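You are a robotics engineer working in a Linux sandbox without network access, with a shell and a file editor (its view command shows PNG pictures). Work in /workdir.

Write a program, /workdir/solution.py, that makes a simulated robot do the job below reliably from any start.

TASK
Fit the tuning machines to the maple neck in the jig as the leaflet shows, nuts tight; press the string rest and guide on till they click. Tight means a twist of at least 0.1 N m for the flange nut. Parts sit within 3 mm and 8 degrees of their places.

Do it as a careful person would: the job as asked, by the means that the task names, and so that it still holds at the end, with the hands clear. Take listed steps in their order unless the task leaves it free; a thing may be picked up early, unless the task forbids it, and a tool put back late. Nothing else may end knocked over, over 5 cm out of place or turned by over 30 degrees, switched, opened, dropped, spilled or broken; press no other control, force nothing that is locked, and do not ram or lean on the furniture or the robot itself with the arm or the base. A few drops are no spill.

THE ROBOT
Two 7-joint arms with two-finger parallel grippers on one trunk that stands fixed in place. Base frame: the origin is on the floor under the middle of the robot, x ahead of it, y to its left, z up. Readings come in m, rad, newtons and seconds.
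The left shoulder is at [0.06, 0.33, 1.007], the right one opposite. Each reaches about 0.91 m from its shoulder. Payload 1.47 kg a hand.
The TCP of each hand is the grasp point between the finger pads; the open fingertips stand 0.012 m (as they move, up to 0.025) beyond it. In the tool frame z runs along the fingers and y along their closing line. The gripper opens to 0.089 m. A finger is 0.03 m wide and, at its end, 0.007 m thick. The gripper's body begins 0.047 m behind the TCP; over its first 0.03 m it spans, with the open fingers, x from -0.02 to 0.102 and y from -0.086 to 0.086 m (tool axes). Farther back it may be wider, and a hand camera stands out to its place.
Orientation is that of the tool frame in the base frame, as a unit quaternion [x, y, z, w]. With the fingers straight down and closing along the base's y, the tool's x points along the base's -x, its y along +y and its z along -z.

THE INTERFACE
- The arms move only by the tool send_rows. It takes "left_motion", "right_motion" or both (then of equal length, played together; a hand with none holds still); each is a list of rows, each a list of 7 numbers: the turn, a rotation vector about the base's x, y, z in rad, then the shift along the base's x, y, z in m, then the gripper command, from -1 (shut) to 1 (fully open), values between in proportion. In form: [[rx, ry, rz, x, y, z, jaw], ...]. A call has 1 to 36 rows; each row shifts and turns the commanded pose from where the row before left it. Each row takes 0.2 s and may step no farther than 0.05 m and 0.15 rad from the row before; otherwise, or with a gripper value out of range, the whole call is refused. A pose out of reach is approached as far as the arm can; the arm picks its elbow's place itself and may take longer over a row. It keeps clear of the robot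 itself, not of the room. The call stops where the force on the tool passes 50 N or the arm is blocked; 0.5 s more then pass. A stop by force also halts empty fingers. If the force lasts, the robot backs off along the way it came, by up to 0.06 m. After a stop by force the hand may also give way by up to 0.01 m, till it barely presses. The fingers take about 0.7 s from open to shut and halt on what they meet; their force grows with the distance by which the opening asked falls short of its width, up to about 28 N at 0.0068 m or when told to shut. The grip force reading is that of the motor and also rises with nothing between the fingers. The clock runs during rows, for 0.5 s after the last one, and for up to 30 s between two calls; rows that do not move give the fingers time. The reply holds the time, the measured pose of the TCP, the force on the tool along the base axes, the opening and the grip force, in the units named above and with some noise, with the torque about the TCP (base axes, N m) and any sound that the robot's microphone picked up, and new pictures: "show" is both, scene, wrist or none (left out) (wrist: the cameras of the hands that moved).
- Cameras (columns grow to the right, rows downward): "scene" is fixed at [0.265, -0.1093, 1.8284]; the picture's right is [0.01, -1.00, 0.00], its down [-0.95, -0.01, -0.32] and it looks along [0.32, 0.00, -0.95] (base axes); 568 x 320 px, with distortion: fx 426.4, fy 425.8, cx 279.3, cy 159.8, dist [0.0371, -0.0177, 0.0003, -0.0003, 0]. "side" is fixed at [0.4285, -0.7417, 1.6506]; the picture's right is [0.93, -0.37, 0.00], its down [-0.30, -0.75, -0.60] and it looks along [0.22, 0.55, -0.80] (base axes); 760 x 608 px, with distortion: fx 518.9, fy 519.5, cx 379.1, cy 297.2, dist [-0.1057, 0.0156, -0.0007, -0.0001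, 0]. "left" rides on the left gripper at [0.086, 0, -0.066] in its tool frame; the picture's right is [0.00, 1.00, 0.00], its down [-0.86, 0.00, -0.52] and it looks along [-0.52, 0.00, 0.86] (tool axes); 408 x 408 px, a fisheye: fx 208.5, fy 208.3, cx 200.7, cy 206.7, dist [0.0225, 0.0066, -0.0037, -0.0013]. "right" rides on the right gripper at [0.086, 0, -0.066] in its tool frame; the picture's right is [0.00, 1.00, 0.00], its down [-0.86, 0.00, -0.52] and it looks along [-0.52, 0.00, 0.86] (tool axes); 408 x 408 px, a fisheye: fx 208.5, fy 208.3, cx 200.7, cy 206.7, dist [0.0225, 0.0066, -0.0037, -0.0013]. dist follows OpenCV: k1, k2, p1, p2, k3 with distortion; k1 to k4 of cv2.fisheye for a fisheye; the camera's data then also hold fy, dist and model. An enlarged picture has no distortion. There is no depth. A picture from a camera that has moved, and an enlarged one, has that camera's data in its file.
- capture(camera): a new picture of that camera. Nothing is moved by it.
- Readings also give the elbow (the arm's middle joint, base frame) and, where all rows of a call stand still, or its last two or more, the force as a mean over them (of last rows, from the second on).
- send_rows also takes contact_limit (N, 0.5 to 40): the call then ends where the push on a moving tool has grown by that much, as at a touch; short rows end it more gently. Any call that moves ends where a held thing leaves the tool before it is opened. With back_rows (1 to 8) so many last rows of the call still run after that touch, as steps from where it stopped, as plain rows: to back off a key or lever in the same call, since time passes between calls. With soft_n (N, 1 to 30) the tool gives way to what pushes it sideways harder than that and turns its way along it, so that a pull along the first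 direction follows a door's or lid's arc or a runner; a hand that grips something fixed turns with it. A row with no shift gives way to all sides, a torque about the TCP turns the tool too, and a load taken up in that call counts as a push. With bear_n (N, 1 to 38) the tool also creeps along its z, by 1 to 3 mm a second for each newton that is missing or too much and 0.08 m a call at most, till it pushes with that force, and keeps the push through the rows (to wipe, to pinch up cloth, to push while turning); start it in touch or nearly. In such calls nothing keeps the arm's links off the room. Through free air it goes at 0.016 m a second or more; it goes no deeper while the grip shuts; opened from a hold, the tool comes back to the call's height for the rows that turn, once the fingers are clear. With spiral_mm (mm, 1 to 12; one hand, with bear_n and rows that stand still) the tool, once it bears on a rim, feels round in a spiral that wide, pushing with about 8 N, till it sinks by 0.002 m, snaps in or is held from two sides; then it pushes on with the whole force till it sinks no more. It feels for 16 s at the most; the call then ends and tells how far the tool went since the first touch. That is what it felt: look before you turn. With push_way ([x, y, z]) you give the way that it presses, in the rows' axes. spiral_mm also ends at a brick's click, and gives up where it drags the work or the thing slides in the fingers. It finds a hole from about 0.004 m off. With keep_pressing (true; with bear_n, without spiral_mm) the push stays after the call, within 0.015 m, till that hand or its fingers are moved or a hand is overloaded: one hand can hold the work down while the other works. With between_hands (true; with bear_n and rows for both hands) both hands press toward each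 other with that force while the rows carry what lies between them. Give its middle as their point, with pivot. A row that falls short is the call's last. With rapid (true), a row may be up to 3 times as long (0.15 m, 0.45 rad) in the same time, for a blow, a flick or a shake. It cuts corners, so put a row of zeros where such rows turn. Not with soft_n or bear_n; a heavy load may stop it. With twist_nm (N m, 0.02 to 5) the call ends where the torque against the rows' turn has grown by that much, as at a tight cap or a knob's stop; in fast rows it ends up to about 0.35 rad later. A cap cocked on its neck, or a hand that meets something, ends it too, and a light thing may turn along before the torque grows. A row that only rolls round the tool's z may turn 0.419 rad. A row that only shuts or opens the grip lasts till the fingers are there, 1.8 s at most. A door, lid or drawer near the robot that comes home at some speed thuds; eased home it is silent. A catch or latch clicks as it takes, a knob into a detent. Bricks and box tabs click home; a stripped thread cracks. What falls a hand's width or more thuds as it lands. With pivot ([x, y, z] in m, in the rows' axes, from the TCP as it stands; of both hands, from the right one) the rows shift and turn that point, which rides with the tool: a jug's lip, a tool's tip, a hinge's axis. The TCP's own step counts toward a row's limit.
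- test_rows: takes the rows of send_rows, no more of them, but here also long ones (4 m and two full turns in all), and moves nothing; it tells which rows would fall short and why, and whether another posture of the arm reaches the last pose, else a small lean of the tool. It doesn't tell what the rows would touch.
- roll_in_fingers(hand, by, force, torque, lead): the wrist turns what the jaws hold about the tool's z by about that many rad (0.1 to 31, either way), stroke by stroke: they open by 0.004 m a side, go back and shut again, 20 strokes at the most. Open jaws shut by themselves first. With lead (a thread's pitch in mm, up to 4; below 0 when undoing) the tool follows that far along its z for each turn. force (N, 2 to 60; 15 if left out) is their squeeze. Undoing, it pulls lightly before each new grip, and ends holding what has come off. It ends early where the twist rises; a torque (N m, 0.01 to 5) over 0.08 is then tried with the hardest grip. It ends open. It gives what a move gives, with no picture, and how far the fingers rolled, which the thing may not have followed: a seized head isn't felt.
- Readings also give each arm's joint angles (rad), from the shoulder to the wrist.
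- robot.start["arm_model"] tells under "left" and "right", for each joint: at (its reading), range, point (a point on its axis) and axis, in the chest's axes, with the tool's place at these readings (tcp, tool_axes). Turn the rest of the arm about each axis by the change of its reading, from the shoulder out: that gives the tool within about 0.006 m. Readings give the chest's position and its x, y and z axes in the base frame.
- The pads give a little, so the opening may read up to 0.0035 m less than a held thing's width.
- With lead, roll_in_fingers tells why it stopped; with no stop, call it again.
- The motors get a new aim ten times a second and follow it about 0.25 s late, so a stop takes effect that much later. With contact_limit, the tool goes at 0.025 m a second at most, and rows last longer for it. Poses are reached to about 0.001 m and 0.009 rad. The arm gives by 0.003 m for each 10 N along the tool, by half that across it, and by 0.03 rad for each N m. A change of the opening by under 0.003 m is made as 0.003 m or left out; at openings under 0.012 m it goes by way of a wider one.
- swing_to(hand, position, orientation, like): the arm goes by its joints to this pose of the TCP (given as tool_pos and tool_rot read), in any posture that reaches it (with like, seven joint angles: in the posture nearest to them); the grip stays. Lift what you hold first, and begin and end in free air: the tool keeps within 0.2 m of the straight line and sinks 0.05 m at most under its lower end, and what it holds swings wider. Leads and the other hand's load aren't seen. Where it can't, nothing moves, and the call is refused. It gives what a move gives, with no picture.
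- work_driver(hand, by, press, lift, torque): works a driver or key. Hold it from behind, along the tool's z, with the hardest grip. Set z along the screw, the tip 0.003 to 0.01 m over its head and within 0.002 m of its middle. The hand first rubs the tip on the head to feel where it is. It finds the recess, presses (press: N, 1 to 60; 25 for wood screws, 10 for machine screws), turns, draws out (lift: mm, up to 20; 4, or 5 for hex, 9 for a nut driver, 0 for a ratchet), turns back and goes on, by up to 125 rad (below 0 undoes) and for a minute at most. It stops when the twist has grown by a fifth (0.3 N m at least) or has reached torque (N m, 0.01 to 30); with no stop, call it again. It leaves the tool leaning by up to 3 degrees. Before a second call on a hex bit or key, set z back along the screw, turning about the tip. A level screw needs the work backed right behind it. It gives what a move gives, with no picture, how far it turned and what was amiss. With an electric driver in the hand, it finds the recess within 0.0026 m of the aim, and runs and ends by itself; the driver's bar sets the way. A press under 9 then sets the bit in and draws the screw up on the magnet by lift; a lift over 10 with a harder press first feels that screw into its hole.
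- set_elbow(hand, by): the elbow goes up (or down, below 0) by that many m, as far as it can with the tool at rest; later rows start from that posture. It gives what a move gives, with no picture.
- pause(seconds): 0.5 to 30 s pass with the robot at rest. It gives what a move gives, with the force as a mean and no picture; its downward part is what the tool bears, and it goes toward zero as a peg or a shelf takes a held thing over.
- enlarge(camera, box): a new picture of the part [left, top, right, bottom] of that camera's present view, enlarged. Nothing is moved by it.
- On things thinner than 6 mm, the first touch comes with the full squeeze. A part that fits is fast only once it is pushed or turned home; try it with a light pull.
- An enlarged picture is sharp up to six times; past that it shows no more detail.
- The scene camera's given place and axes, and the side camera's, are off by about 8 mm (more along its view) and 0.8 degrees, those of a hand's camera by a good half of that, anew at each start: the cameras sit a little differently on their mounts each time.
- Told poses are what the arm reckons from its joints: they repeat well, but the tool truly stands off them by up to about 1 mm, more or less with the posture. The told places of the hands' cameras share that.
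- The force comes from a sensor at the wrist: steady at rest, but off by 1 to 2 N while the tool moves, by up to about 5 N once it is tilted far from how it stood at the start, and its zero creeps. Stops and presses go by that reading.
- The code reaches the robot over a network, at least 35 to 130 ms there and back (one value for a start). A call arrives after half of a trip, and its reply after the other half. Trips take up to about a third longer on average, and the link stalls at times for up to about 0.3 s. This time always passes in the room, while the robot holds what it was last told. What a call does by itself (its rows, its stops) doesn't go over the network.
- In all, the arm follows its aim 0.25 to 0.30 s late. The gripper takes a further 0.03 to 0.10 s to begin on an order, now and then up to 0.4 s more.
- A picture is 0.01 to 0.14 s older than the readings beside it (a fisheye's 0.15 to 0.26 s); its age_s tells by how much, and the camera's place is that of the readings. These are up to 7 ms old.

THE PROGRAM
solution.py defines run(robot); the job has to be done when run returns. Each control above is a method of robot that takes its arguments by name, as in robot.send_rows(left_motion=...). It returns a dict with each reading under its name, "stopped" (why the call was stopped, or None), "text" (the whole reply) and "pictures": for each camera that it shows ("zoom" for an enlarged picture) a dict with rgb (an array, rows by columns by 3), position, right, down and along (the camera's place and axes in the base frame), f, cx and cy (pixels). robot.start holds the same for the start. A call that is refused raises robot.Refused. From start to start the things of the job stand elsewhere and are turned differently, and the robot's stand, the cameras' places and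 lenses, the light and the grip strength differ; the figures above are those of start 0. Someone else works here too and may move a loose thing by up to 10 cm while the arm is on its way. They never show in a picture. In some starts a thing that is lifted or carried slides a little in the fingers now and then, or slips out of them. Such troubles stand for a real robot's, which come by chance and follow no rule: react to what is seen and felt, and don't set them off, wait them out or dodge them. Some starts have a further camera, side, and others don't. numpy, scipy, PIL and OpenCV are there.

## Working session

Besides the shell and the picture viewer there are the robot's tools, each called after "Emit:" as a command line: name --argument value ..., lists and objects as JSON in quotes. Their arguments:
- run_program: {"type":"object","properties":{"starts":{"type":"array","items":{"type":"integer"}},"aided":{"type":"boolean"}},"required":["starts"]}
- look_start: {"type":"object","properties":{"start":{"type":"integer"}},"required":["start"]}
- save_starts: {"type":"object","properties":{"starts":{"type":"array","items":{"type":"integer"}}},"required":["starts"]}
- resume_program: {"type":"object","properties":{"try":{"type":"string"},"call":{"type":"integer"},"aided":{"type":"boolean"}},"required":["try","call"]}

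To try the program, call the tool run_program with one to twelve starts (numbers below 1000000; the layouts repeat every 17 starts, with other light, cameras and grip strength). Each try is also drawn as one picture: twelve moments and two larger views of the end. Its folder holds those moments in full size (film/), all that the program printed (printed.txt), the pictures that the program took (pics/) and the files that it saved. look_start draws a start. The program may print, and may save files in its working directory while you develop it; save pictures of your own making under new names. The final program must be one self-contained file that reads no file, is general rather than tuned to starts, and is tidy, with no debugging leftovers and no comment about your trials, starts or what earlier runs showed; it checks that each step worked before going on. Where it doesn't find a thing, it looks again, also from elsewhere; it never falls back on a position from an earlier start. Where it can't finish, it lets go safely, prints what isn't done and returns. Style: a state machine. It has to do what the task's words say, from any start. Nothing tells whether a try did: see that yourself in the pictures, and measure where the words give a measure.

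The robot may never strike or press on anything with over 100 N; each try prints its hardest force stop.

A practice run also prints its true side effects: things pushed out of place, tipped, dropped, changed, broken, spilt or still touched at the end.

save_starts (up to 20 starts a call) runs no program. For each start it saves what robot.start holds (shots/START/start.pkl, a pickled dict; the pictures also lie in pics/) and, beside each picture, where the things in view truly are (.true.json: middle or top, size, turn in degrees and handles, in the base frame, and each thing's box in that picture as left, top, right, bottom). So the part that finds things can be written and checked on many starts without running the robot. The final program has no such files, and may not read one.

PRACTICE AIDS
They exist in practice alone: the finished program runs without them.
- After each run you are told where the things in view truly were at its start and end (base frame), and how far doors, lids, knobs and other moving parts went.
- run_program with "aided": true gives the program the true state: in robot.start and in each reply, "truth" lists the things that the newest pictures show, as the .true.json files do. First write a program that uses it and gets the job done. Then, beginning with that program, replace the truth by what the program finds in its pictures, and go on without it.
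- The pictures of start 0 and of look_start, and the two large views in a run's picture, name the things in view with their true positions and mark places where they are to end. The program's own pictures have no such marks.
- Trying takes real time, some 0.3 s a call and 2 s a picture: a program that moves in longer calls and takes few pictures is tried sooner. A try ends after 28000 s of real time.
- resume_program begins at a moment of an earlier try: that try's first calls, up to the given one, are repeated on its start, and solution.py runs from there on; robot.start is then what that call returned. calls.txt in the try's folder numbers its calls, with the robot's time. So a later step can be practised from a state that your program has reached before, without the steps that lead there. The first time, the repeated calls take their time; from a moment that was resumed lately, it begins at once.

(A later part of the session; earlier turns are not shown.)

```bash
cd /workdir; ls; cat mk.sh lib.py; cat src/00_head.py src/10_shapes.py
```

```text
ba.py
ba2.py
c5.py
cal5.npy
dims.py
dims2.py
e1.py
e10.py
e11.py
e12.py
e13.py
e14.py
e15.py
e16.py
e17.py
e2.py
e3.py
e4.py
e5.py
e6.py
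e7.py
e8.py
e9.py
lib.py
lib0.py
mk.sh
mont.py
pics
runs
shots
solution.py
src
start0
tab.py
vis0.py
#!/bin/bash
# mk.sh exp.py : development build
cat src/[0-8]*.py src/dbg.py "$@" > solution.py; python3 -c "import ast;ast.parse(open('solution.py').read())"; date
import glob
OFFLINE=True
exec(''.join(open(f).read() for f in sorted(glob.glob('/workdir/src/[0-8]*.py'))+['/workdir/src/dbg.py']))
"""Fits six tuning machines, their nuts, the string guide and the string rest to a guitar neck."""
import itertools

import cv2
import numpy as np
from scipy.optimize import least_squares
from scipy.spatial import ConvexHull
from scipy.spatial.transform import Rotation

MM = 1e-3
UP = np.array([0.0, 0.0, 1.0])


class Trouble(Exception):
    """A step cannot be finished."""


# ---------------------------------------------------------------- geometry

def vec(x=0.0, y=0.0, z=0.0):
    """A vector given in millimetres."""
    return np.array([x, y, z], float) * MM


def turn(axis, degrees):
    return Rotation.from_euler(axis, degrees, degrees=True).as_matrix()


def rotvec(matrix):
    return Rotation.from_matrix(matrix).as_rotvec()


def wrap(degrees, period=360.0):
    return (degrees + period / 2) % period - period / 2


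def heading(v):
    return np.degrees(np.arctan2(v[1], v[0]))


def norm(v):
    return np.linalg.norm(v, axis=-1)


class Pose:
    """A rigid placement; a @ b chains two, a(points) maps points."""

    def __init__(self, p=(0.0, 0.0, 0.0), R=np.eye(3)):
        self.p, self.R = np.array(p, float), np.array(R, float)

    def __call__(self, points):
        return np.asarray(points) @ self.R.T + self.p

    def __matmul__(self, other):
        return Pose(self(other.p), self.R @ other.R)

    def inverse(self):
        return Pose(-self.p @ self.R, self.R.T)

    def shifted(self, by):
        return Pose(self.p + by, self.R)

    def raised(self, by):
        return self.shifted(by * UP)

    def twisted(self, twist):
        """Shifted by twist[:3] and turned about its own origin by twist[3:], in outer axes."""
        return Pose(self.p + twist[:3], Rotation.from_rotvec(twist[3:]).as_matrix() @ self.R)

    @property
    def yaw(self):
        return heading(self.R[:, 1]) - 90.0

    @property
    def tilt(self):
        return np.degrees(np.arccos(np.clip(self.R[2, 2], -1.0, 1.0)))


def upright(p, yaw=0.0):
    return Pose(p, turn('z', yaw))


def pointing(yaw, pitch=0.0):
    """Tool axes with the fingers down; a pitch above 0 leans the tool so that its camera rises."""
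    return turn('z', yaw) @ turn('y', 180.0 + pitch)


# ---------------------------------------------------------------- shapes (millimetres)

def box(x0, x1, y0, y1, z0, z1):
    return np.array(list(itertools.product((x0, x1), (y0, y1), (z0, z1))), float)


def lathe(profile, sides=24, phase=0.0):
    """The corners of a body of revolution about z, from (radius, height) pairs."""
    a = np.radians(phase) + np.arange(sides) * 2 * np.pi / sides
    return np.concatenate([np.c_[r * np.cos(a), r * np.sin(a), np.full(sides, z)] for r, z in profile])


def blocked(planes, points, rays, margin):
    """Which of the segments from points along rays pass through a convex solid."""
    gap = points @ planes[:, :3].T + planes[:, 3] + margin
    rate = rays @ planes[:, :3].T
    rate[np.abs(rate) < 1e-12] = 1e-12
    t = -gap / rate
    return np.where(rate > 0, t, 1.0).min(1) > np.where(rate < 0, t, 0.0).max(1).clip(0.0)


def hull_planes(corners):
    return np.unique(ConvexHull(corners).equations.round(7), axis=0)


class Shape:
    """Convex solids and flat rims, kept as points along their edges."""

    def __init__(self, solids, rims=(), step=1.0, outline=False):
        self.outline = outline
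        self.solids = [corners * MM for corners in solids]
        self.planes = [hull_planes(corners) for corners in self.solids]
        edges = []
        for index, corners in enumerate(self.solids):
            hull = ConvexHull(corners)
            normals = hull.equations[:, :3]
            for face, side in itertools.product(range(len(normals)), range(3)):
                other = hull.neighbors[face, side]
                bend = normals[face] @ normals[other]
                if other > face and bend < 0.9999:
                    a, b = corners[np.delete(hull.simplices[face], side)]
                    edges.append((a, b, normals[face], normals[other], index, bend < 0.88 and not outline))
        for rim in rims:
            edges += [(a * MM, b * MM, UP, UP, -1, True) for a, b in zip(rim[:-1], rim[1:])]
        rows = []
        for a, b, *rest in edges:
            count = max(1, round(norm(b - a) / (step * MM)))
            rows += [(a + (b - a) * (i + 0.5) / count, (b - a) / norm(b - a), *rest) for i in range(count)]
        self.points, self.tangents, self.left, self.right, self.solid, self.crease = map(np.array, zip(*rows))

    def seen_from(self, eye):
        """Indices of the edge points that show from eye, which is given in the shape's frame."""
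        rays = eye - self.points
        a, b = (rays * self.left).sum(1) > 0, (rays * self.right).sum(1) > 0
        shown = np.flatnonzero((a != b) | (self.crease & a & b))
        for index, planes in enumerate(self.planes):
            back = rays[shown] * (0.3 if self.outline else 0.0)
            hidden = blocked(planes, self.points[shown] - back, rays[shown] + back, -2e-5 if self.outline else 2e-5)
            shown = shown[~hidden | (self.solid[shown] == index)]
        return shown


def circle(radius, x=0.0, y=0.0, z=0.0):
    ring = lathe([(radius, z)], 32) + [x, y, 0.0]
    return np.r_[ring, ring[:1]]


# The jig's frame lies on its plate amid the nests, the neck's on the headstock amid the holes;
# y runs toward the headstock's end. A part's frame lies in the middle of its foot.
POSTS = np.array([[x, y, 0.0] for y in (-40.0, 0.0, 40.0) for x in (24.0, -24.0)])
HOLE_RADIUS = 5.25
NEST_WALLS = [box(-14.5, -11.5, -14.5, 14.5, 0, 5.8), box(-11.5, 14.5, 11.5, 14.5, 0, 5.8),
              box(-11.5, 14.5, -14.5, -11.5, 0, 5.8), box(11.5, 14.5, 5.1, 11.5, 0, 5.8),
              box(11.5, 14.5, -11.5, -5.1, 0, 5.8)]
NESTS = Shape([(wall + [26.0, y, 0.0]) * [np.sign(x), 1, 1] for x, y, _ in POSTS for wall in NEST_WALLS],
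              step=2.5, outline=True)
HOLES = Shape([], [circle(HOLE_RADIUS, x, y) for x, y, _ in POSTS])
TUNER = Shape([box(-10.6, 10.6, -8.7, 12.5, 0.2, 11.6),
               lathe([(4.35, 11.6), (4.35, 32.4), (3.3, 33.5)]),
               lathe([(3.1, 33.5), (3.1, 43.6), (2.05, 44.7)]),
               lathe([(1.75, 12.5), (1.75, 24.1)], 16)[:, [0, 2, 1]] + [0, 0, 6.6],
               np.array([[s * x, y, z] for s in (-1, 1) for z in (5.0, 9.2)
                         for x, y in ((4.7, 24.1), (9.55, 31.85), (6.9, 38.8))])])
NUT = Shape([lathe([(8.9, 0), (8.9, 1.0)]), lathe([(8.1, 1.0), (8.1, 8.1)], 6, 30)], [circle(4.85, z=8.1)], step=0.7)
GUIDE = Shape([lathe([(5.5, 0), (5.5, 9.0)]), lathe([(6.2, 9.0), (6.2, 10.5), (5.2, 11.4)])], step=0.7, outline=True)
REST = Shape([box(-20.9, 20.9, -2.8, 2.8, -5.8, 5.8)], outline=True)
```

```bash
cd /workdir; cat src/20_vision.py src/30_arm.py src/dbg.py
```

```text
# ---------------------------------------------------------------- pictures

CAMERA_MOUNT = Pose([0.0864, 0.0, -0.0666], turn('y', -31.245) @ turn('z', 90.0))
FREE = np.eye(6)
SLIDING = FREE[:, [0, 1]]
PLANAR = FREE[:, [0, 1, 5]]
LEVEL = FREE[:, [0, 1, 2, 5]]


class Lens:
    """Maps between points in a camera's frame and pixels."""

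    def __init__(self, data):
        self.f = np.array([data['f'], data.get('fy', data['f'])])
        self.centre = np.array([data['cx'], data['cy']])
        self.size = np.array(data['rgb'].shape[1::-1])
        self.bend = np.array(data['dist'], float) if data.get('model') == 'fisheye' else None

    def project(self, v):
        if self.bend is None:
            return v[..., :2] / np.maximum(v[..., 2:], 1e-6) * self.f + self.centre
        r = np.maximum(norm(v[..., :2]), 1e-12)
        angle = np.minimum(np.arctan2(r, v[..., 2]), 1.4)
        radius = angle * (1 + sum(k * angle ** (2 * i + 2) for i, k in enumerate(self.bend)))
        return v[..., :2] * (radius / r)[..., None] * self.f + self.centre

    def rays(self, pixels):
        """Directions through the pixels of an enlarged picture."""
        flat = (np.asarray(pixels, float) - self.centre) / self.f
        return np.concatenate([flat, np.ones(flat.shape[:-1] + (1,))], -1)


class View:
    """A picture from a hand's camera, with the pose that the tool had."""

    def __init__(self, data, tcp, mount, opening):
        self.rgb, self.lens, self.opening = data['rgb'], Lens(data), opening
        axes = Rotation.from_matrix(np.array([data['right'], data['down'], data['along']]).T).as_matrix()
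        self.tool = Pose(tcp, axes @ CAMERA_MOUNT.R.T)
        self.camera = self.tool @ mount
        self.tones = cv2.GaussianBlur(np.sqrt(self.rgb.astype(np.float32) / 255 + 0.01), (0, 0), 0.9)
        self.fingers = [hull_planes(self.tool(corners)) for corners in hand_solids(opening)]

    def project(self, points):
        return self.lens.project((np.asarray(points) - self.camera.p) @ self.camera.R)

    def on_plane(self, pixels, z):
        rays = self.lens.rays(pixels) @ self.camera.R.T
        return self.camera.p + rays * (z - self.camera.p[2]) / rays[..., 2:]

    def scale(self, point):
        """Pixels to the metre at that point."""
        return self.lens.f[0] / ((point - self.camera.p) @ self.camera.R[:, 2])

    def shows(self, points):
        """Which points lie in the picture and are not behind the hand."""
        pixels = self.project(points)
        shown = ((pixels > 3) & (pixels < self.lens.size - 4)).all(-1)
        for planes in self.fingers:
            shown &= ~blocked(planes, points, self.camera.p - points, 0.0)
        return shown

    def sample(self, image, pixels):
        pixels = pixels.astype(np.float32)
        return cv2.remap(image, pixels[..., 0], pixels[..., 1], cv2.INTER_LINEAR, borderMode=cv2.BORDER_REPLICATE)

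    def edges(self, shape, pose):
        """Indices, places and picture directions of those of a shape's edge points that show."""
        index = shape.seen_from(pose.inverse()(self.camera.p))
        index = index[self.shows(pose(shape.points[index]))]
        points = pose(shape.points[index])
        along = self.project(points + shape.tangents[index] @ pose.R.T * 1e-4) - self.project(points)
        return index, points, along / (norm(along)[:, None] + 1e-12)

    def snap(self, points, along, reach):
        """For each point the nearest clear edge across it: where it lies, its normal and its weight."""
        pixels, across = self.project(points), along[:, ::-1] * [-1, 1]
        steps = np.arange(-reach - 1, reach + 1.01, 0.5)
        line = pixels[:, None] + across[:, None] * steps[:, None]
        tones = np.mean([self.sample(self.tones, line + k * along[:, None]) for k in (-2, 0, 2)], 0)
        slope = norm(tones[:, 2:] - tones[:, :-2])
        before, middle, after, steps = slope[:, :-2], slope[:, 1:-1], slope[:, 2:], steps[2:-2]
        merit = ((middle >= before) & (middle >= after)) * np.minimum(middle, 0.06) * np.exp(-(steps / reach) ** 2)
        pick = np.arange(len(points)), merit.argmax(1)
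        curve = np.minimum(before[pick] - 2 * middle[pick] + after[pick], -1e-9)
        offset = steps[pick[1]] + np.clip(0.25 * (before[pick] - after[pick]) / curve, -0.5, 0.5)
        weight = np.minimum(middle[pick] / 0.04, 1.0) ** 2 * (merit[pick] > 0)
        return pixels + across * offset[:, None], across, weight


def finger_reach(opening):
    """How far the fingertips stand beyond the TCP at that opening."""
    return np.interp(opening / MM, (0, 8, 14, 30, 42, 55, 70, 89), (24.4, 25.0, 25.2, 25.0, 23.8, 21.9, 18.9, 12.1)) * MM


def hand_solids(opening):
    """The fingers, their links and the gripper's body, a little oversize, in the tool's frame."""
    half, tip = opening / MM / 2, finger_reach(opening) / MM
    finger = [box(-15.5, 15.5, half - 0.3, half + 7.5, tip - 45, tip + 0.3),
              np.r_[box(-11, 11, half, half + 14, tip - 14, tip - 13), box(-11, 11, half, half + 17, tip - 45, tip - 44)],
              np.r_[box(-21, 21, half, half + 21, tip - 34, tip - 33), box(-21, 21, 5, half + 50, -50, -49)]]
    return [c * [1, side, 1] * MM for c in finger for side in (-1, 1)] + [box(-40, 35, -50, 50, -100, -45) * MM]


def refine(views, shape, pose, freedom, reaches=(6, 4, 3, 2)):
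    """Moves a shape within its freedom till its edges lie on the pictures' edges."""
    for reach in reaches:
        matches = []
        for view in views:
            index, points, along = view.edges(shape, pose)
            if len(index):
                matches.append((view, shape.points[index], *view.snap(points, along, reach)))
        if not matches:
            break
        strength = np.concatenate([match[4] for match in matches])

        def misses(trial):
            return np.concatenate([((view.project(trial(points)) - found) * across).sum(1)
                                   for view, points, found, across, _ in matches])

        for _ in range(4):
            miss = misses(pose)
            slopes = np.array([misses(pose.twisted(1e-5 * way)) - miss for way in freedom.T]).T / 1e-5
            weighted = slopes.T * strength / (1 + (miss / (0.3 * reach)) ** 2)
            damping = np.diag(1e6 * norm(freedom[:3].T) ** 2 + 100.0)
            pose = pose.twisted(-freedom @ np.linalg.solve(weighted @ slopes + damping, weighted @ miss))
    return pose


def support(views, shape, pose):
    """The share of a shape's showing edges that the pictures bear out."""
    votes = []
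    for view in views:
        index, points, along = view.edges(shape, pose)
        if len(index):
            found, _, weight = view.snap(points, along, 4)
            slack = max(0.8, 0.2 * MM * view.scale(pose.p))
            votes.append(np.sqrt(weight) * np.exp(-0.5 * (norm(found - view.project(points)) / slack) ** 2))
    return float(np.concatenate(votes).mean()) if votes else 0.0


def search(view, shape, poses, radius, step=0.7 * MM, keep=3):
    """Slides a shape level about each of the poses and returns the places where it fits best."""
    tones = cv2.GaussianBlur(view.tones, (0, 0), max(0.5, 0.5 * step * view.scale(poses[0].p)))
    gx, gy = cv2.Sobel(tones, cv2.CV_32F, 1, 0) / 8, cv2.Sobel(tones, cv2.CV_32F, 0, 1) / 8
    xx, xy, yy = (gx * gx).sum(2), (gx * gy).sum(2), (gy * gy).sum(2)
    field = np.dstack([xx - yy, 2 * xy]) / (xx + yy + 0.006 ** 2)[..., None]
    line = np.arange(-radius, radius + step / 2, step)
    grid = np.array([[x, y, 0.0] for x in line for y in line if np.hypot(x, y) <= radius + step / 2])
    found = []
    for pose in poses:
        index, points, along = view.edges(shape, pose)
        if len(index) < 20:
            continue
        few = slice(None, None, len(index) // 100 + 1)
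        points, (tx, ty) = points[few], along[few].T
        seen = view.sample(field, view.project(grid[:, None] + points))
        merit = (seen[..., 0] * (ty * ty - tx * tx) - seen[..., 1] * 2 * tx * ty).mean(1)
        found.append((merit.max(), pose.shifted(grid[merit.argmax()])))
    return [pose for _, pose in sorted(found, key=lambda entry: -entry[0])[:keep]]


def locate(view, shape, poses, radius, freedom, keep=3):
    """The best fit of a shape near the poses, with its support."""
    fits = [refine([view], shape, pose, freedom) for pose in search(view, shape, poses, radius, keep=keep)]
    return max(((pose, support([view], shape, pose)) for pose in fits), key=lambda fit: fit[1], default=(poses[0], 0.0))


# ---------------------------------------------------------------- arms

FULL_OPENING = 0.089
TIP = 25.1 * MM


class Arm:
    """One arm with its gripper and its camera."""

    def __init__(self, robot, side):
        self.robot, self.side, self.reading = robot, side, robot.start
        self.shoulder = np.array(robot.start['chest position']) + robot.start['arm_model'][side]['point'][0]
        self.lens = Lens(robot.start['pictures'][side])
        self.mount = CAMERA_MOUNT
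        self.aim = self.pose
        self.jaw = float(np.clip(2 * self.opening / FULL_OPENING - 1, -1, 1))

    def read(self, name):
        return np.array(self.reading[f'{self.side}_{name}'], float)

    @property
    def pose(self):
        return Pose(self.read('tool_pos'), Rotation.from_quat(self.read('tool_rot')).as_matrix())

    @property
    def opening(self):
        return float(self.read('width'))

    def slack(self, pose):
        """How much farther out the arm could still reach than to that pose."""
        wrist = pose.p - 0.247 * pose.R[:, 2] - self.shoulder
        along = wrist @ pose.R[:, 2]
        return 0.647 - np.hypot(along, np.sqrt(max(wrist @ wrist - along ** 2, 0.0)) - 0.076)

    def winding(self, pose):
        """How far the last joint stands from the middle of its range at that pose, in degrees."""
        return wrap(pose.yaw - heading(pose.p - self.shoulder) - 180.0)

    def reaches(self, pose, margin=6 * MM):
        return self.slack(pose) > margin and abs(self.winding(pose)) < 155.0

    def send(self, poses, hold=0, **options):
        """Plays the poses as rows; tells whether a stop ended them early."""
        poses = list(poses)
        poses += [poses[-1] if poses else self.aim] * hold
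        for first in range(0, len(poses), 36):
            path = [self.aim] + poses[first:first + 36]
            rows = [[*rotvec(b.R @ a.R.T).tolist(), *(b.p - a.p).tolist(), self.jaw] for a, b in zip(path, path[1:])]
            self.reading = self.robot.send_rows(**{f'{self.side}_motion': rows}, **options)
            if self.reading['stopped']:
                self.aim = self.pose
                if "row's line" in self.reading['stopped']:
                    way = (path[-1].p - path[0].p) / max(norm(path[-1].p - path[0].p), 1e-9)
                    self.aim = Pose(path[0].p + way * (way @ (self.pose.p - path[0].p)), path[0].R)
                return True
            self.aim = path[-1]
        return False

    def resync(self):
        self.aim = self.pose

    def path(self, start, goal, step=0.04):
        """Poses along a straight line; the tool turns the way round that the last joint allows."""
        spin = wrap(goal.yaw - start.yaw)
        if abs(spin) > 25.0:
            now = self.winding(start)
            if start is self.aim:
                joint = np.degrees(self.read('joint angles')[6]) * (1 if self.side == 'left' else -1)
                now = joint + wrap(now - joint)
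            spin += 360.0 * round((self.winding(goal) - now - spin) / 360.0)
        lean = rotvec(start.R.T @ turn('z', -spin) @ goal.R)
        count = int(max(1, np.ceil(norm(goal.p - start.p) / step), np.ceil((abs(np.radians(spin)) + norm(lean)) / 0.145)))
        return [Pose(start.p + t * (goal.p - start.p), turn('z', t * spin) @ start.R @ Rotation.from_rotvec(t * lean).as_matrix())
                for t in np.arange(1, count + 1) / count]

    def move(self, *goals, step=0.04, hold=0, **options):
        poses = []
        for goal in goals:
            poses += self.path(poses[-1] if poses else self.aim, goal, step)
        return self.send(poses, hold, **options)

    def settle(self, goal, within=0.25 * MM, tries=8):
        """Brings the tool to rest within that distance, sideways, of the goal."""
        self.move(goal, hold=3)
        for attempt in range(tries):
            miss = self.pose.p - goal.p
            if norm(miss[:2]) < within:
                return
            self.aim = self.aim.shifted(0.4 * (self.pose.p - self.aim.p))
            self.send([goal.raised(2 * MM), goal], hold=2)

    def grip(self, opening):
        """Drives the jaws to that opening, or onto what lies between them."""
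        self.jaw = float(np.clip(2 * opening / FULL_OPENING - 1, -1, 1))
        self.send([], hold=2)
        return self.opening

    def wait(self, seconds=0.5):
        self.reading = self.robot.pause(seconds=seconds)

    def look(self, point=None, radius=0.0):
        """A whole picture, or one enlarged to that radius about a point."""
        if point is None:
            data = self.robot.capture(camera=self.side)['pictures'][self.side]
        else:
            camera = self.pose @ self.mount
            half = int(np.clip(self.lens.f[0] * radius / norm(point - camera.p), 34, 130))
            x, y = np.clip(self.lens.project(camera.inverse()(point)), half, self.lens.size - half).astype(int).tolist()
            data = self.robot.enlarge(camera=self.side, box=[x - half, y - half, x + half, y + half])['pictures']['zoom']
        return View(data, self.read('tool_pos'), self.mount, self.opening)

    def viewpoint(self, point, yaw, distance, angle, pitch=0.0):
        """The tool's pose from which the camera sees a point that many degrees off the tool's axis."""
        R, a = pointing(yaw, pitch), np.radians(angle)
        return Pose(point - R @ (self.mount.p + distance * np.array([-np.sin(a), 0.0, np.cos(a)])), R)


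# ---- development aids (not part of the final program)
import pickle, time
from PIL import Image
np.set_printoptions(precision=4, suppress=True, linewidth=170)
Pose.__repr__ = lambda s: '<%s yaw %.1f tilt %.1f>' % ((s.p * 1e3).round(1).tolist(), wrap(s.yaw), s.tilt)
_N = [0]
_view_init = View.__init__
def _vi(s, data, tcp, mount, opening):
    _view_init(s, data, tcp, mount, opening)
    if not globals().get('OFFLINE'):
        _N[0] += 1; s.n = _N[0]
        pickle.dump(({k: v for k, v in data.items() if k != 'rgb'}, tcp, mount.p, mount.R, opening), open('v%03d.pkl' % s.n, 'wb'))
        Image.fromarray(data['rgb']).save('v%03d.jpg' % s.n, quality=97, subsampling=0)
View.__init__ = _vi
def load(run, n):
    import glob
    f = glob.glob('/workdir/runs/%03d_*/v%03d.pkl' % (run, n))[0]
    data, tcp, p, R, o = pickle.load(open(f, 'rb')); data['rgb'] = np.array(Image.open(f[:-4] + '.jpg'))
    v = View(data, tcp, Pose(p, R), o); v.n = n
    return v
def overlay(view, *fits, sc=1.5):
    im = cv2.resize((np.clip(view.rgb / 255., 0, 1) ** 0.7 * 255).astype(np.uint8), None, fx=sc, fy=sc, interpolation=cv2.INTER_CUBIC)
    for shape, pose in fits:
        for u in view.project(view.edges(shape, pose)[1]):
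            cv2.circle(im, tuple(((u + .5) * sc * 16 - 8).astype(int).tolist()), 14, (255, 0, 255), -1, cv2.LINE_AA, 4)
    return im
def show(view, *fits):
    Image.fromarray(overlay(view, *fits)).save('o%03d.jpg' % view.n, quality=90)
def rep(a, t=''):
    r = a.reading
    extra = [l for l in r['text'].split('\n') if not l.startswith(('left', 'right', 'chest', 'clock'))]
    print(t, 't%.0f' % r['clock'], a.pose.__repr__().split(' tilt')[0], 'F', a.read('force').tolist(), 'T', a.read('wrist_torque').tolist(), 'w %.1f' % (a.opening * 1e3), a.read('gripper_force'), '|'.join(extra)[:TEXT], flush=True)
TEXT = 60
def resumed(robot):
    if 'left' not in robot.start['pictures'] or 'right' not in robot.start['pictures']:
        robot.start['pictures'] = {k: robot.capture(camera=k)['pictures'][k] for k in ('left', 'right')}
```

```bash
cd /workdir; for f in c5.py e7.py e8.py e9.py e10.py e12.py; do echo "#### $f"; cat $f; done
```

```text
#### c5.py
def setup5(robot):
    resumed(robot)
    L,R=Arm(robot,'left'),Arm(robot,'right')
    L.mount=CAMERA_MOUNT@Pose(vec(-1.4934,0.7015,-3.4863),Rotation.from_rotvec(np.radians([-0.1257,0.2441,0.3645])).as_matrix())
    L.mount=L.mount.shifted(vec(z=1.4))
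    R.mount=CAMERA_MOUNT@Pose(vec(-6.71,-0.89,3.91),Rotation.from_rotvec(np.array([-1.64,-3.11,-1.80])*1e-3).as_matrix())
    return L,R,upright(vec(569.1,8.9,774.0),-0.2)
POST=Shape([lathe([(4.35, 0), (4.35, 6.4), (3.3, 7.5)]),lathe([(3.1, 7.5), (3.1, 17.6), (2.05, 18.7)])],step=0.5)
NUTS5=[(463,340),(463,294),(468,215),(417,320),(417,274),(417,228)]
def full(a): print('   ',' | '.join(l for l in a.reading['text'].split('\n') if not l.startswith(('left_','right_','chest','clock','left joints','right joints'))))
PIN=Shape([lathe([(2.0,0),(2.0,6.0),(1.3,6.8)])],step=0.4,outline=True)
SLOT=Shape([box(-21.2,21.2,3.7,9.0,0,3.0),box(-21.3,21.3,-60,-3.7,0,5.0)],outline=True)
SLOT_=SLOT.points[:,1]>-0.025
for k in ('points','tangents','left','right','solid','crease'): setattr(SLOT,k,getattr(SLOT,k)[SLOT_])
#### e7.py
def run(robot):
    global TEXT
    TEXT=300
    L,R,jig=setup5(robot)
    R.move(Pose([0.42,-0.35,1.02],pointing(-90)))
    T=[t for t in robot.start['truth'] if t['name']=='tuning machine']
    L.grip(0.018)
    for i,(t,post,beta) in enumerate(zip(T,POSTS,(0,0,60,90,-90,45))):
        g=upright([*t['centre'][:2],0.759],t['yaw'])@Pose(vec(y=-15))
        nest=jig@upright(post*MM,-90*np.sign(post[0]))
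        hold=Pose(vec(z=13)+TIP*UP,pointing(-90+beta))
        if not L.reaches(g@hold) or not L.reaches(nest@hold): hold=Pose(hold.p,pointing(-90+beta+50)); print('alt')
        L.move(Pose([*L.aim.p[:2],0.87],L.aim.R),(g@hold).raised(0.05),hold=4)
        v=L.look(g(vec(0,10,15)),0.04)
        g,s=locate(v,TUNER,[g@upright(vec(),a) for a in(-5,0,5)],4*MM,PLANAR); print('tuner',g,s)
        L.settle((g@hold).raised(0.0),0.5*MM)
        L.grip(0)
        inhand=L.pose.inverse()@g
        L.move(L.aim.raised(0.06),(nest@hold).raised(0.06),(nest@hold).raised(0.012),hold=4)
        v=L.look(nest(vec(0,8,20)),0.035)
        p0=v.tool@inhand
        p1=refine([v],TUNER,p0,PLANAR); print(' inhand',p0,p1,support([v],TUNER,p1)); show(v,(TUNER,p1))
        inhand=v.tool.inverse()@p1
        goal=nest@inhand.inverse(); goal=Pose(nest.p+ (pointing(goal.yaw)@-inhand.p),pointing(goal.yaw))
        L.settle(goal.raised(7*MM).shifted(vec(0.5*(i%3),-0.5*(i%2))),0.4*MM,3)
        L.send([],hold=3,bear_n=8,spiral_mm=2.5); rep(L,'spiral'); print('   depth',(L.pose.p-goal.p)*1e3)
        L.resync()
        L.grip(0.018); L.move(L.aim.raised(0.05),hold=4)
    L.move(L.aim.raised(0.05))
    L.move(L.viewpoint(jig.p,90,0.22,40),hold=4)
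    v=L.look(jig.p,0.08)
    fits=[]
    for post in POSTS:
        nest=jig@upright(post*MM,-90*np.sign(post[0]))
        p=refine([v],TUNER,nest,PLANAR); fits.append((TUNER,p)); print(nest.inverse()@p,support([v],TUNER,p))
    show(v,*fits)
#### e8.py
def run(robot):
    global TEXT
    TEXT=200
    L,R,jig=setup5(robot)
    neck=upright(vec(437.05,9.9,785.0),-0.15)
    L.move(L.viewpoint(jig(vec(0,0,60)),-90,0.17,5),hold=1)
    hold=Pose(vec(0,-240,-9+23.2),pointing(-90))
    R.grip(0.068)
    R.move((neck@hold).raised(0.06),neck@hold,hold=3); rep(R,'at')
    R.grip(0); rep(R,'grip'); R.wait(1); rep(R,'w')
    R.move(R.aim.raised(0.012),step=0.006,hold=4); rep(R,'up'); print(R.reading['text'])
    R.move(R.aim.raised(0.05),step=0.012,hold=4); rep(R,'up')
    v=R.look()
    goal=Pose(jig(vec(0,0,11+62)),jig.R)
    R.move(goal@hold,step=0.02,hold=5); rep(R,'over')
    v=R.look()
    L.wait(1)
    v=L.look(goal.p,0.075)
    p,s=locate(v,HOLES,[goal.raised(z*MM) for z in (-8,-4,0,4)],8*MM,FREE); show(v,(HOLES,p)); print(jig.inverse()@p,s,rotvec(p.R)*57.3)
    robot.capture(camera='scene')
#### e9.py
def run(robot):
    global TEXT
    TEXT=100
    L,R,jig=setup5(robot)
    R.jaw=-1
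    p=Pose(jig(vec(-2.3,-0.6,72.6)),jig.R)
    def see(p):
        v=L.look(p.p,0.06)
        p,s=locate(v,HOLES,[p],4*MM,FREE); show(v,(HOLES,p)); print(jig.inverse()@p,round(s,2),(rotvec(p.R)*57.3).round(2)); return p
    for h in (62,62,56,48,40,32,26,24):
        miss=jig(vec(0,0,h))-p.p
        goal=R.pose.shifted(miss); goal.R=R.aim.R
        before=R.pose.p
        if h>=62: R.settle(goal,0.4*MM,3)
        else: R.move(goal,step=0.003,hold=4)
        rep(R,h)
        p=see(p.shifted(R.pose.p-before))
    R.grip(0.066); rep(R,'open'); p=see(p)
    R.move(R.aim.raised(0.08),hold=3); p=see(p)
    R.move(R.viewpoint(jig(vec(0,-500,20)),90,0.16,10),hold=4); R.look(jig(vec(0,-500,20)),0.07)
    R.move(Pose([0.42,-0.35,1.02],pointing(-90)),hold=2)
#### e10.py
def corner(pitch,height,inset):
    R=pointing(0,pitch)
    return Pose(vec(inset,0,height)-R@vec(-15,0,25.1),R)
def run(robot):
    global TEXT
    TEXT=0
    L,R,jig=setup5(robot)
    head=jig.raised(26*MM)
    for nut,post,pitch,hi,span,step in ((2,3,0,330,300,0.41),(5,2,22,210,120,0.1)):
        L.grip(0.022)
        x,y=NUTS5[nut]
        g=upright(vec(x-0.8,y-1,759))
        L.move(Pose([*L.aim.p[:2],0.9],L.aim.R),Pose([*g.p[:2],0.9],pointing(180)),Pose(g.p+vec(z=55),pointing(180)),hold=5)
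        v=L.look(g.p,0.02)
        g,s=locate(v,NUT,[upright(g.p,a) for a in range(0,60,10)],4*MM,PLANAR); print('nut',g,s)
        hold=corner(pitch,2.2,15 if pitch==0 else 5)
        g=upright(g.p,150+wrap(g.yaw+30-150,60))
        L.move((g@hold).raised(0.012)); L.settle(g@hold,0.5*MM,3); rep(L,'at')
        L.grip(0); rep(L,'grip')
        inhand=L.pose.inverse()@g@upright(vec(),30)
        post=head@Pose(POSTS[post]*MM)
        at=lambda yaw,z: upright(post.p+z*UP,yaw)@hold
        L.move(L.aim.raised(0.1),at(hi,0.08),at(hi,0.024),hold=5)
        v=L.look(post(vec(z=15)),0.025)
        p1=refine([v],NUT,v.tool@inhand,PLANAR); post=refine([v],POST,post,SLIDING); show(v,(NUT,p1),(POST,post)); print(v.tool@inhand,p1,post,support([v],NUT,p1),support([v],POST,post))
        inhand=v.tool.inverse()@p1
        goal=Pose(post.p-at(hi,0).R@inhand.p,at(hi,0).R)
        L.settle(goal.raised(20*MM),0.4*MM,3); rep(L,'above')
        L.move(goal,step=0.003,contact_limit=3); rep(L,'down'); z=(L.pose.p-goal.p)[2]; print((L.pose.p-goal.p)*1e3)
        L.move(L.aim.raised(-0.001))
        for i in range(40):
            n=int(np.ceil(np.radians(span)/step))
            if pitch==0: rows=[Pose(L.aim.p,pointing(hi-span*k/n)) for k in range(1,n+1)]
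            else: rows=[at(hi-span*k/n,max(z,0)) for k in range(1,n+1)]
            stop=L.send(rows,twist_nm=0.11); rep(L,'stroke'); 
            z-=span/360*MM
            if stop: full(L); L.wait(); rep(L,'rest'); break
            L.grip(0.021)
            if pitch==0: L.send([Pose(L.aim.p,pointing(hi-span*k/n)) for k in range(n-1,-1,-1)]+[at(hi,max(z,0))])
            else: L.send([at(hi-span*k/n,max(z,0)) for k in range(n-1,-1,-1)],hold=1)
            L.grip(0)
            if i<2: rep(L,'  regrip')
        L.grip(0.024); L.move(L.aim.raised(0.02),hold=4)
        v=L.look(post(vec(z=8)),0.02)
        g,s=locate(v,NUT,[upright(post.p,a) for a in range(0,60,6)],2*MM,PLANAR); print(g,s); show(v,(NUT,g))
#### e12.py
def run(robot):
    global TEXT
    TEXT=0
    L,R,jig=setup5(robot)
    head=jig.raised(26*MM)
    L.grip(0.024)
    g=upright(vec(436.4,181,759))
    L.move(Pose([*L.aim.p[:2],0.88],L.aim.R),Pose([*g.p[:2],0.88],pointing(180)),Pose(g.p+vec(z=50),pointing(180)),hold=5)
    v=L.look(g.p,0.02)
    g,s=locate(v,GUIDE,[g],4*MM,SLIDING); print('guide',g,s); show(v,(GUIDE,g))
    hold=Pose(vec(z=2)+TIP*UP,pointing(180))
    L.move((g@hold).raised(0.012)); L.settle(g@hold,0.5*MM); rep(L,'at')
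    L.grip(0); rep(L,'grip')
    inhand=L.pose.inverse()@g
    pin=head@Pose(vec(0,-67.2))
    L.move(L.aim.raised(0.1),Pose(pin.p+vec(z=80),pointing(180)),Pose(pin.p+vec(z=27+20),pointing(180)),hold=5)
    v=L.look(pin(vec(z=12)),0.02)
    p1=refine([v],GUIDE,v.tool@inhand,SLIDING); pin,s=locate(v,PIN,[pin],2*MM,SLIDING); show(v,(GUIDE,p1),(PIN,pin)); print(v.tool@inhand,p1,head.inverse()@pin,support([v],GUIDE,p1),s)
    inhand=v.tool.inverse()@p1
    goal=Pose(pin.p-pointing(180)@inhand.p,pointing(180))
    L.settle(goal.raised(8.5*MM),0.25*MM); rep(L,'above')
    L.move(goal,step=0.002,contact_limit=3); rep(L,'down'); print((L.pose.p-goal.p)*1e3); full(L)
    v=L.look(pin(vec(z=8)),0.02)
    L.send([],hold=3,bear_n=10,spiral_mm=2); rep(L,'spiral'); print((L.pose.p-goal.p)*1e3); full(L); L.resync()
    v=L.look(pin(vec(z=8)),0.02)
    L.grip(0.022); L.move(L.aim.raised(0.025),hold=4)
    v=L.look(pin(vec(z=8)),0.02); g=refine([v],GUIDE,pin.raised(3*MM),FREE[:,[2]]); show(v,(GUIDE,g)); print(g)
    L.grip(0)
    top=Pose(pin.p+vec(z=11.5+24.4),pointing(180))
    L.move(top.raised(0.009)); L.move(top.raised(-0.002),step=0.003,contact_limit=3); rep(L,'touch'); print((L.pose.p-top.p)*1e3)
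    for f in (10,20,30,38):
        L.send([],hold=6,bear_n=f); rep(L,f); print((L.pose.p-top.p)*1e3); full(L); L.resync()
    L.move(top.raised(0.02)); L.grip(0.022); L.wait()
    v=L.look(pin(vec(z=8)),0.02); g=refine([v],GUIDE,pin.raised(1*MM),FREE[:,[2]]); show(v,(GUIDE,g)); print(g)
```

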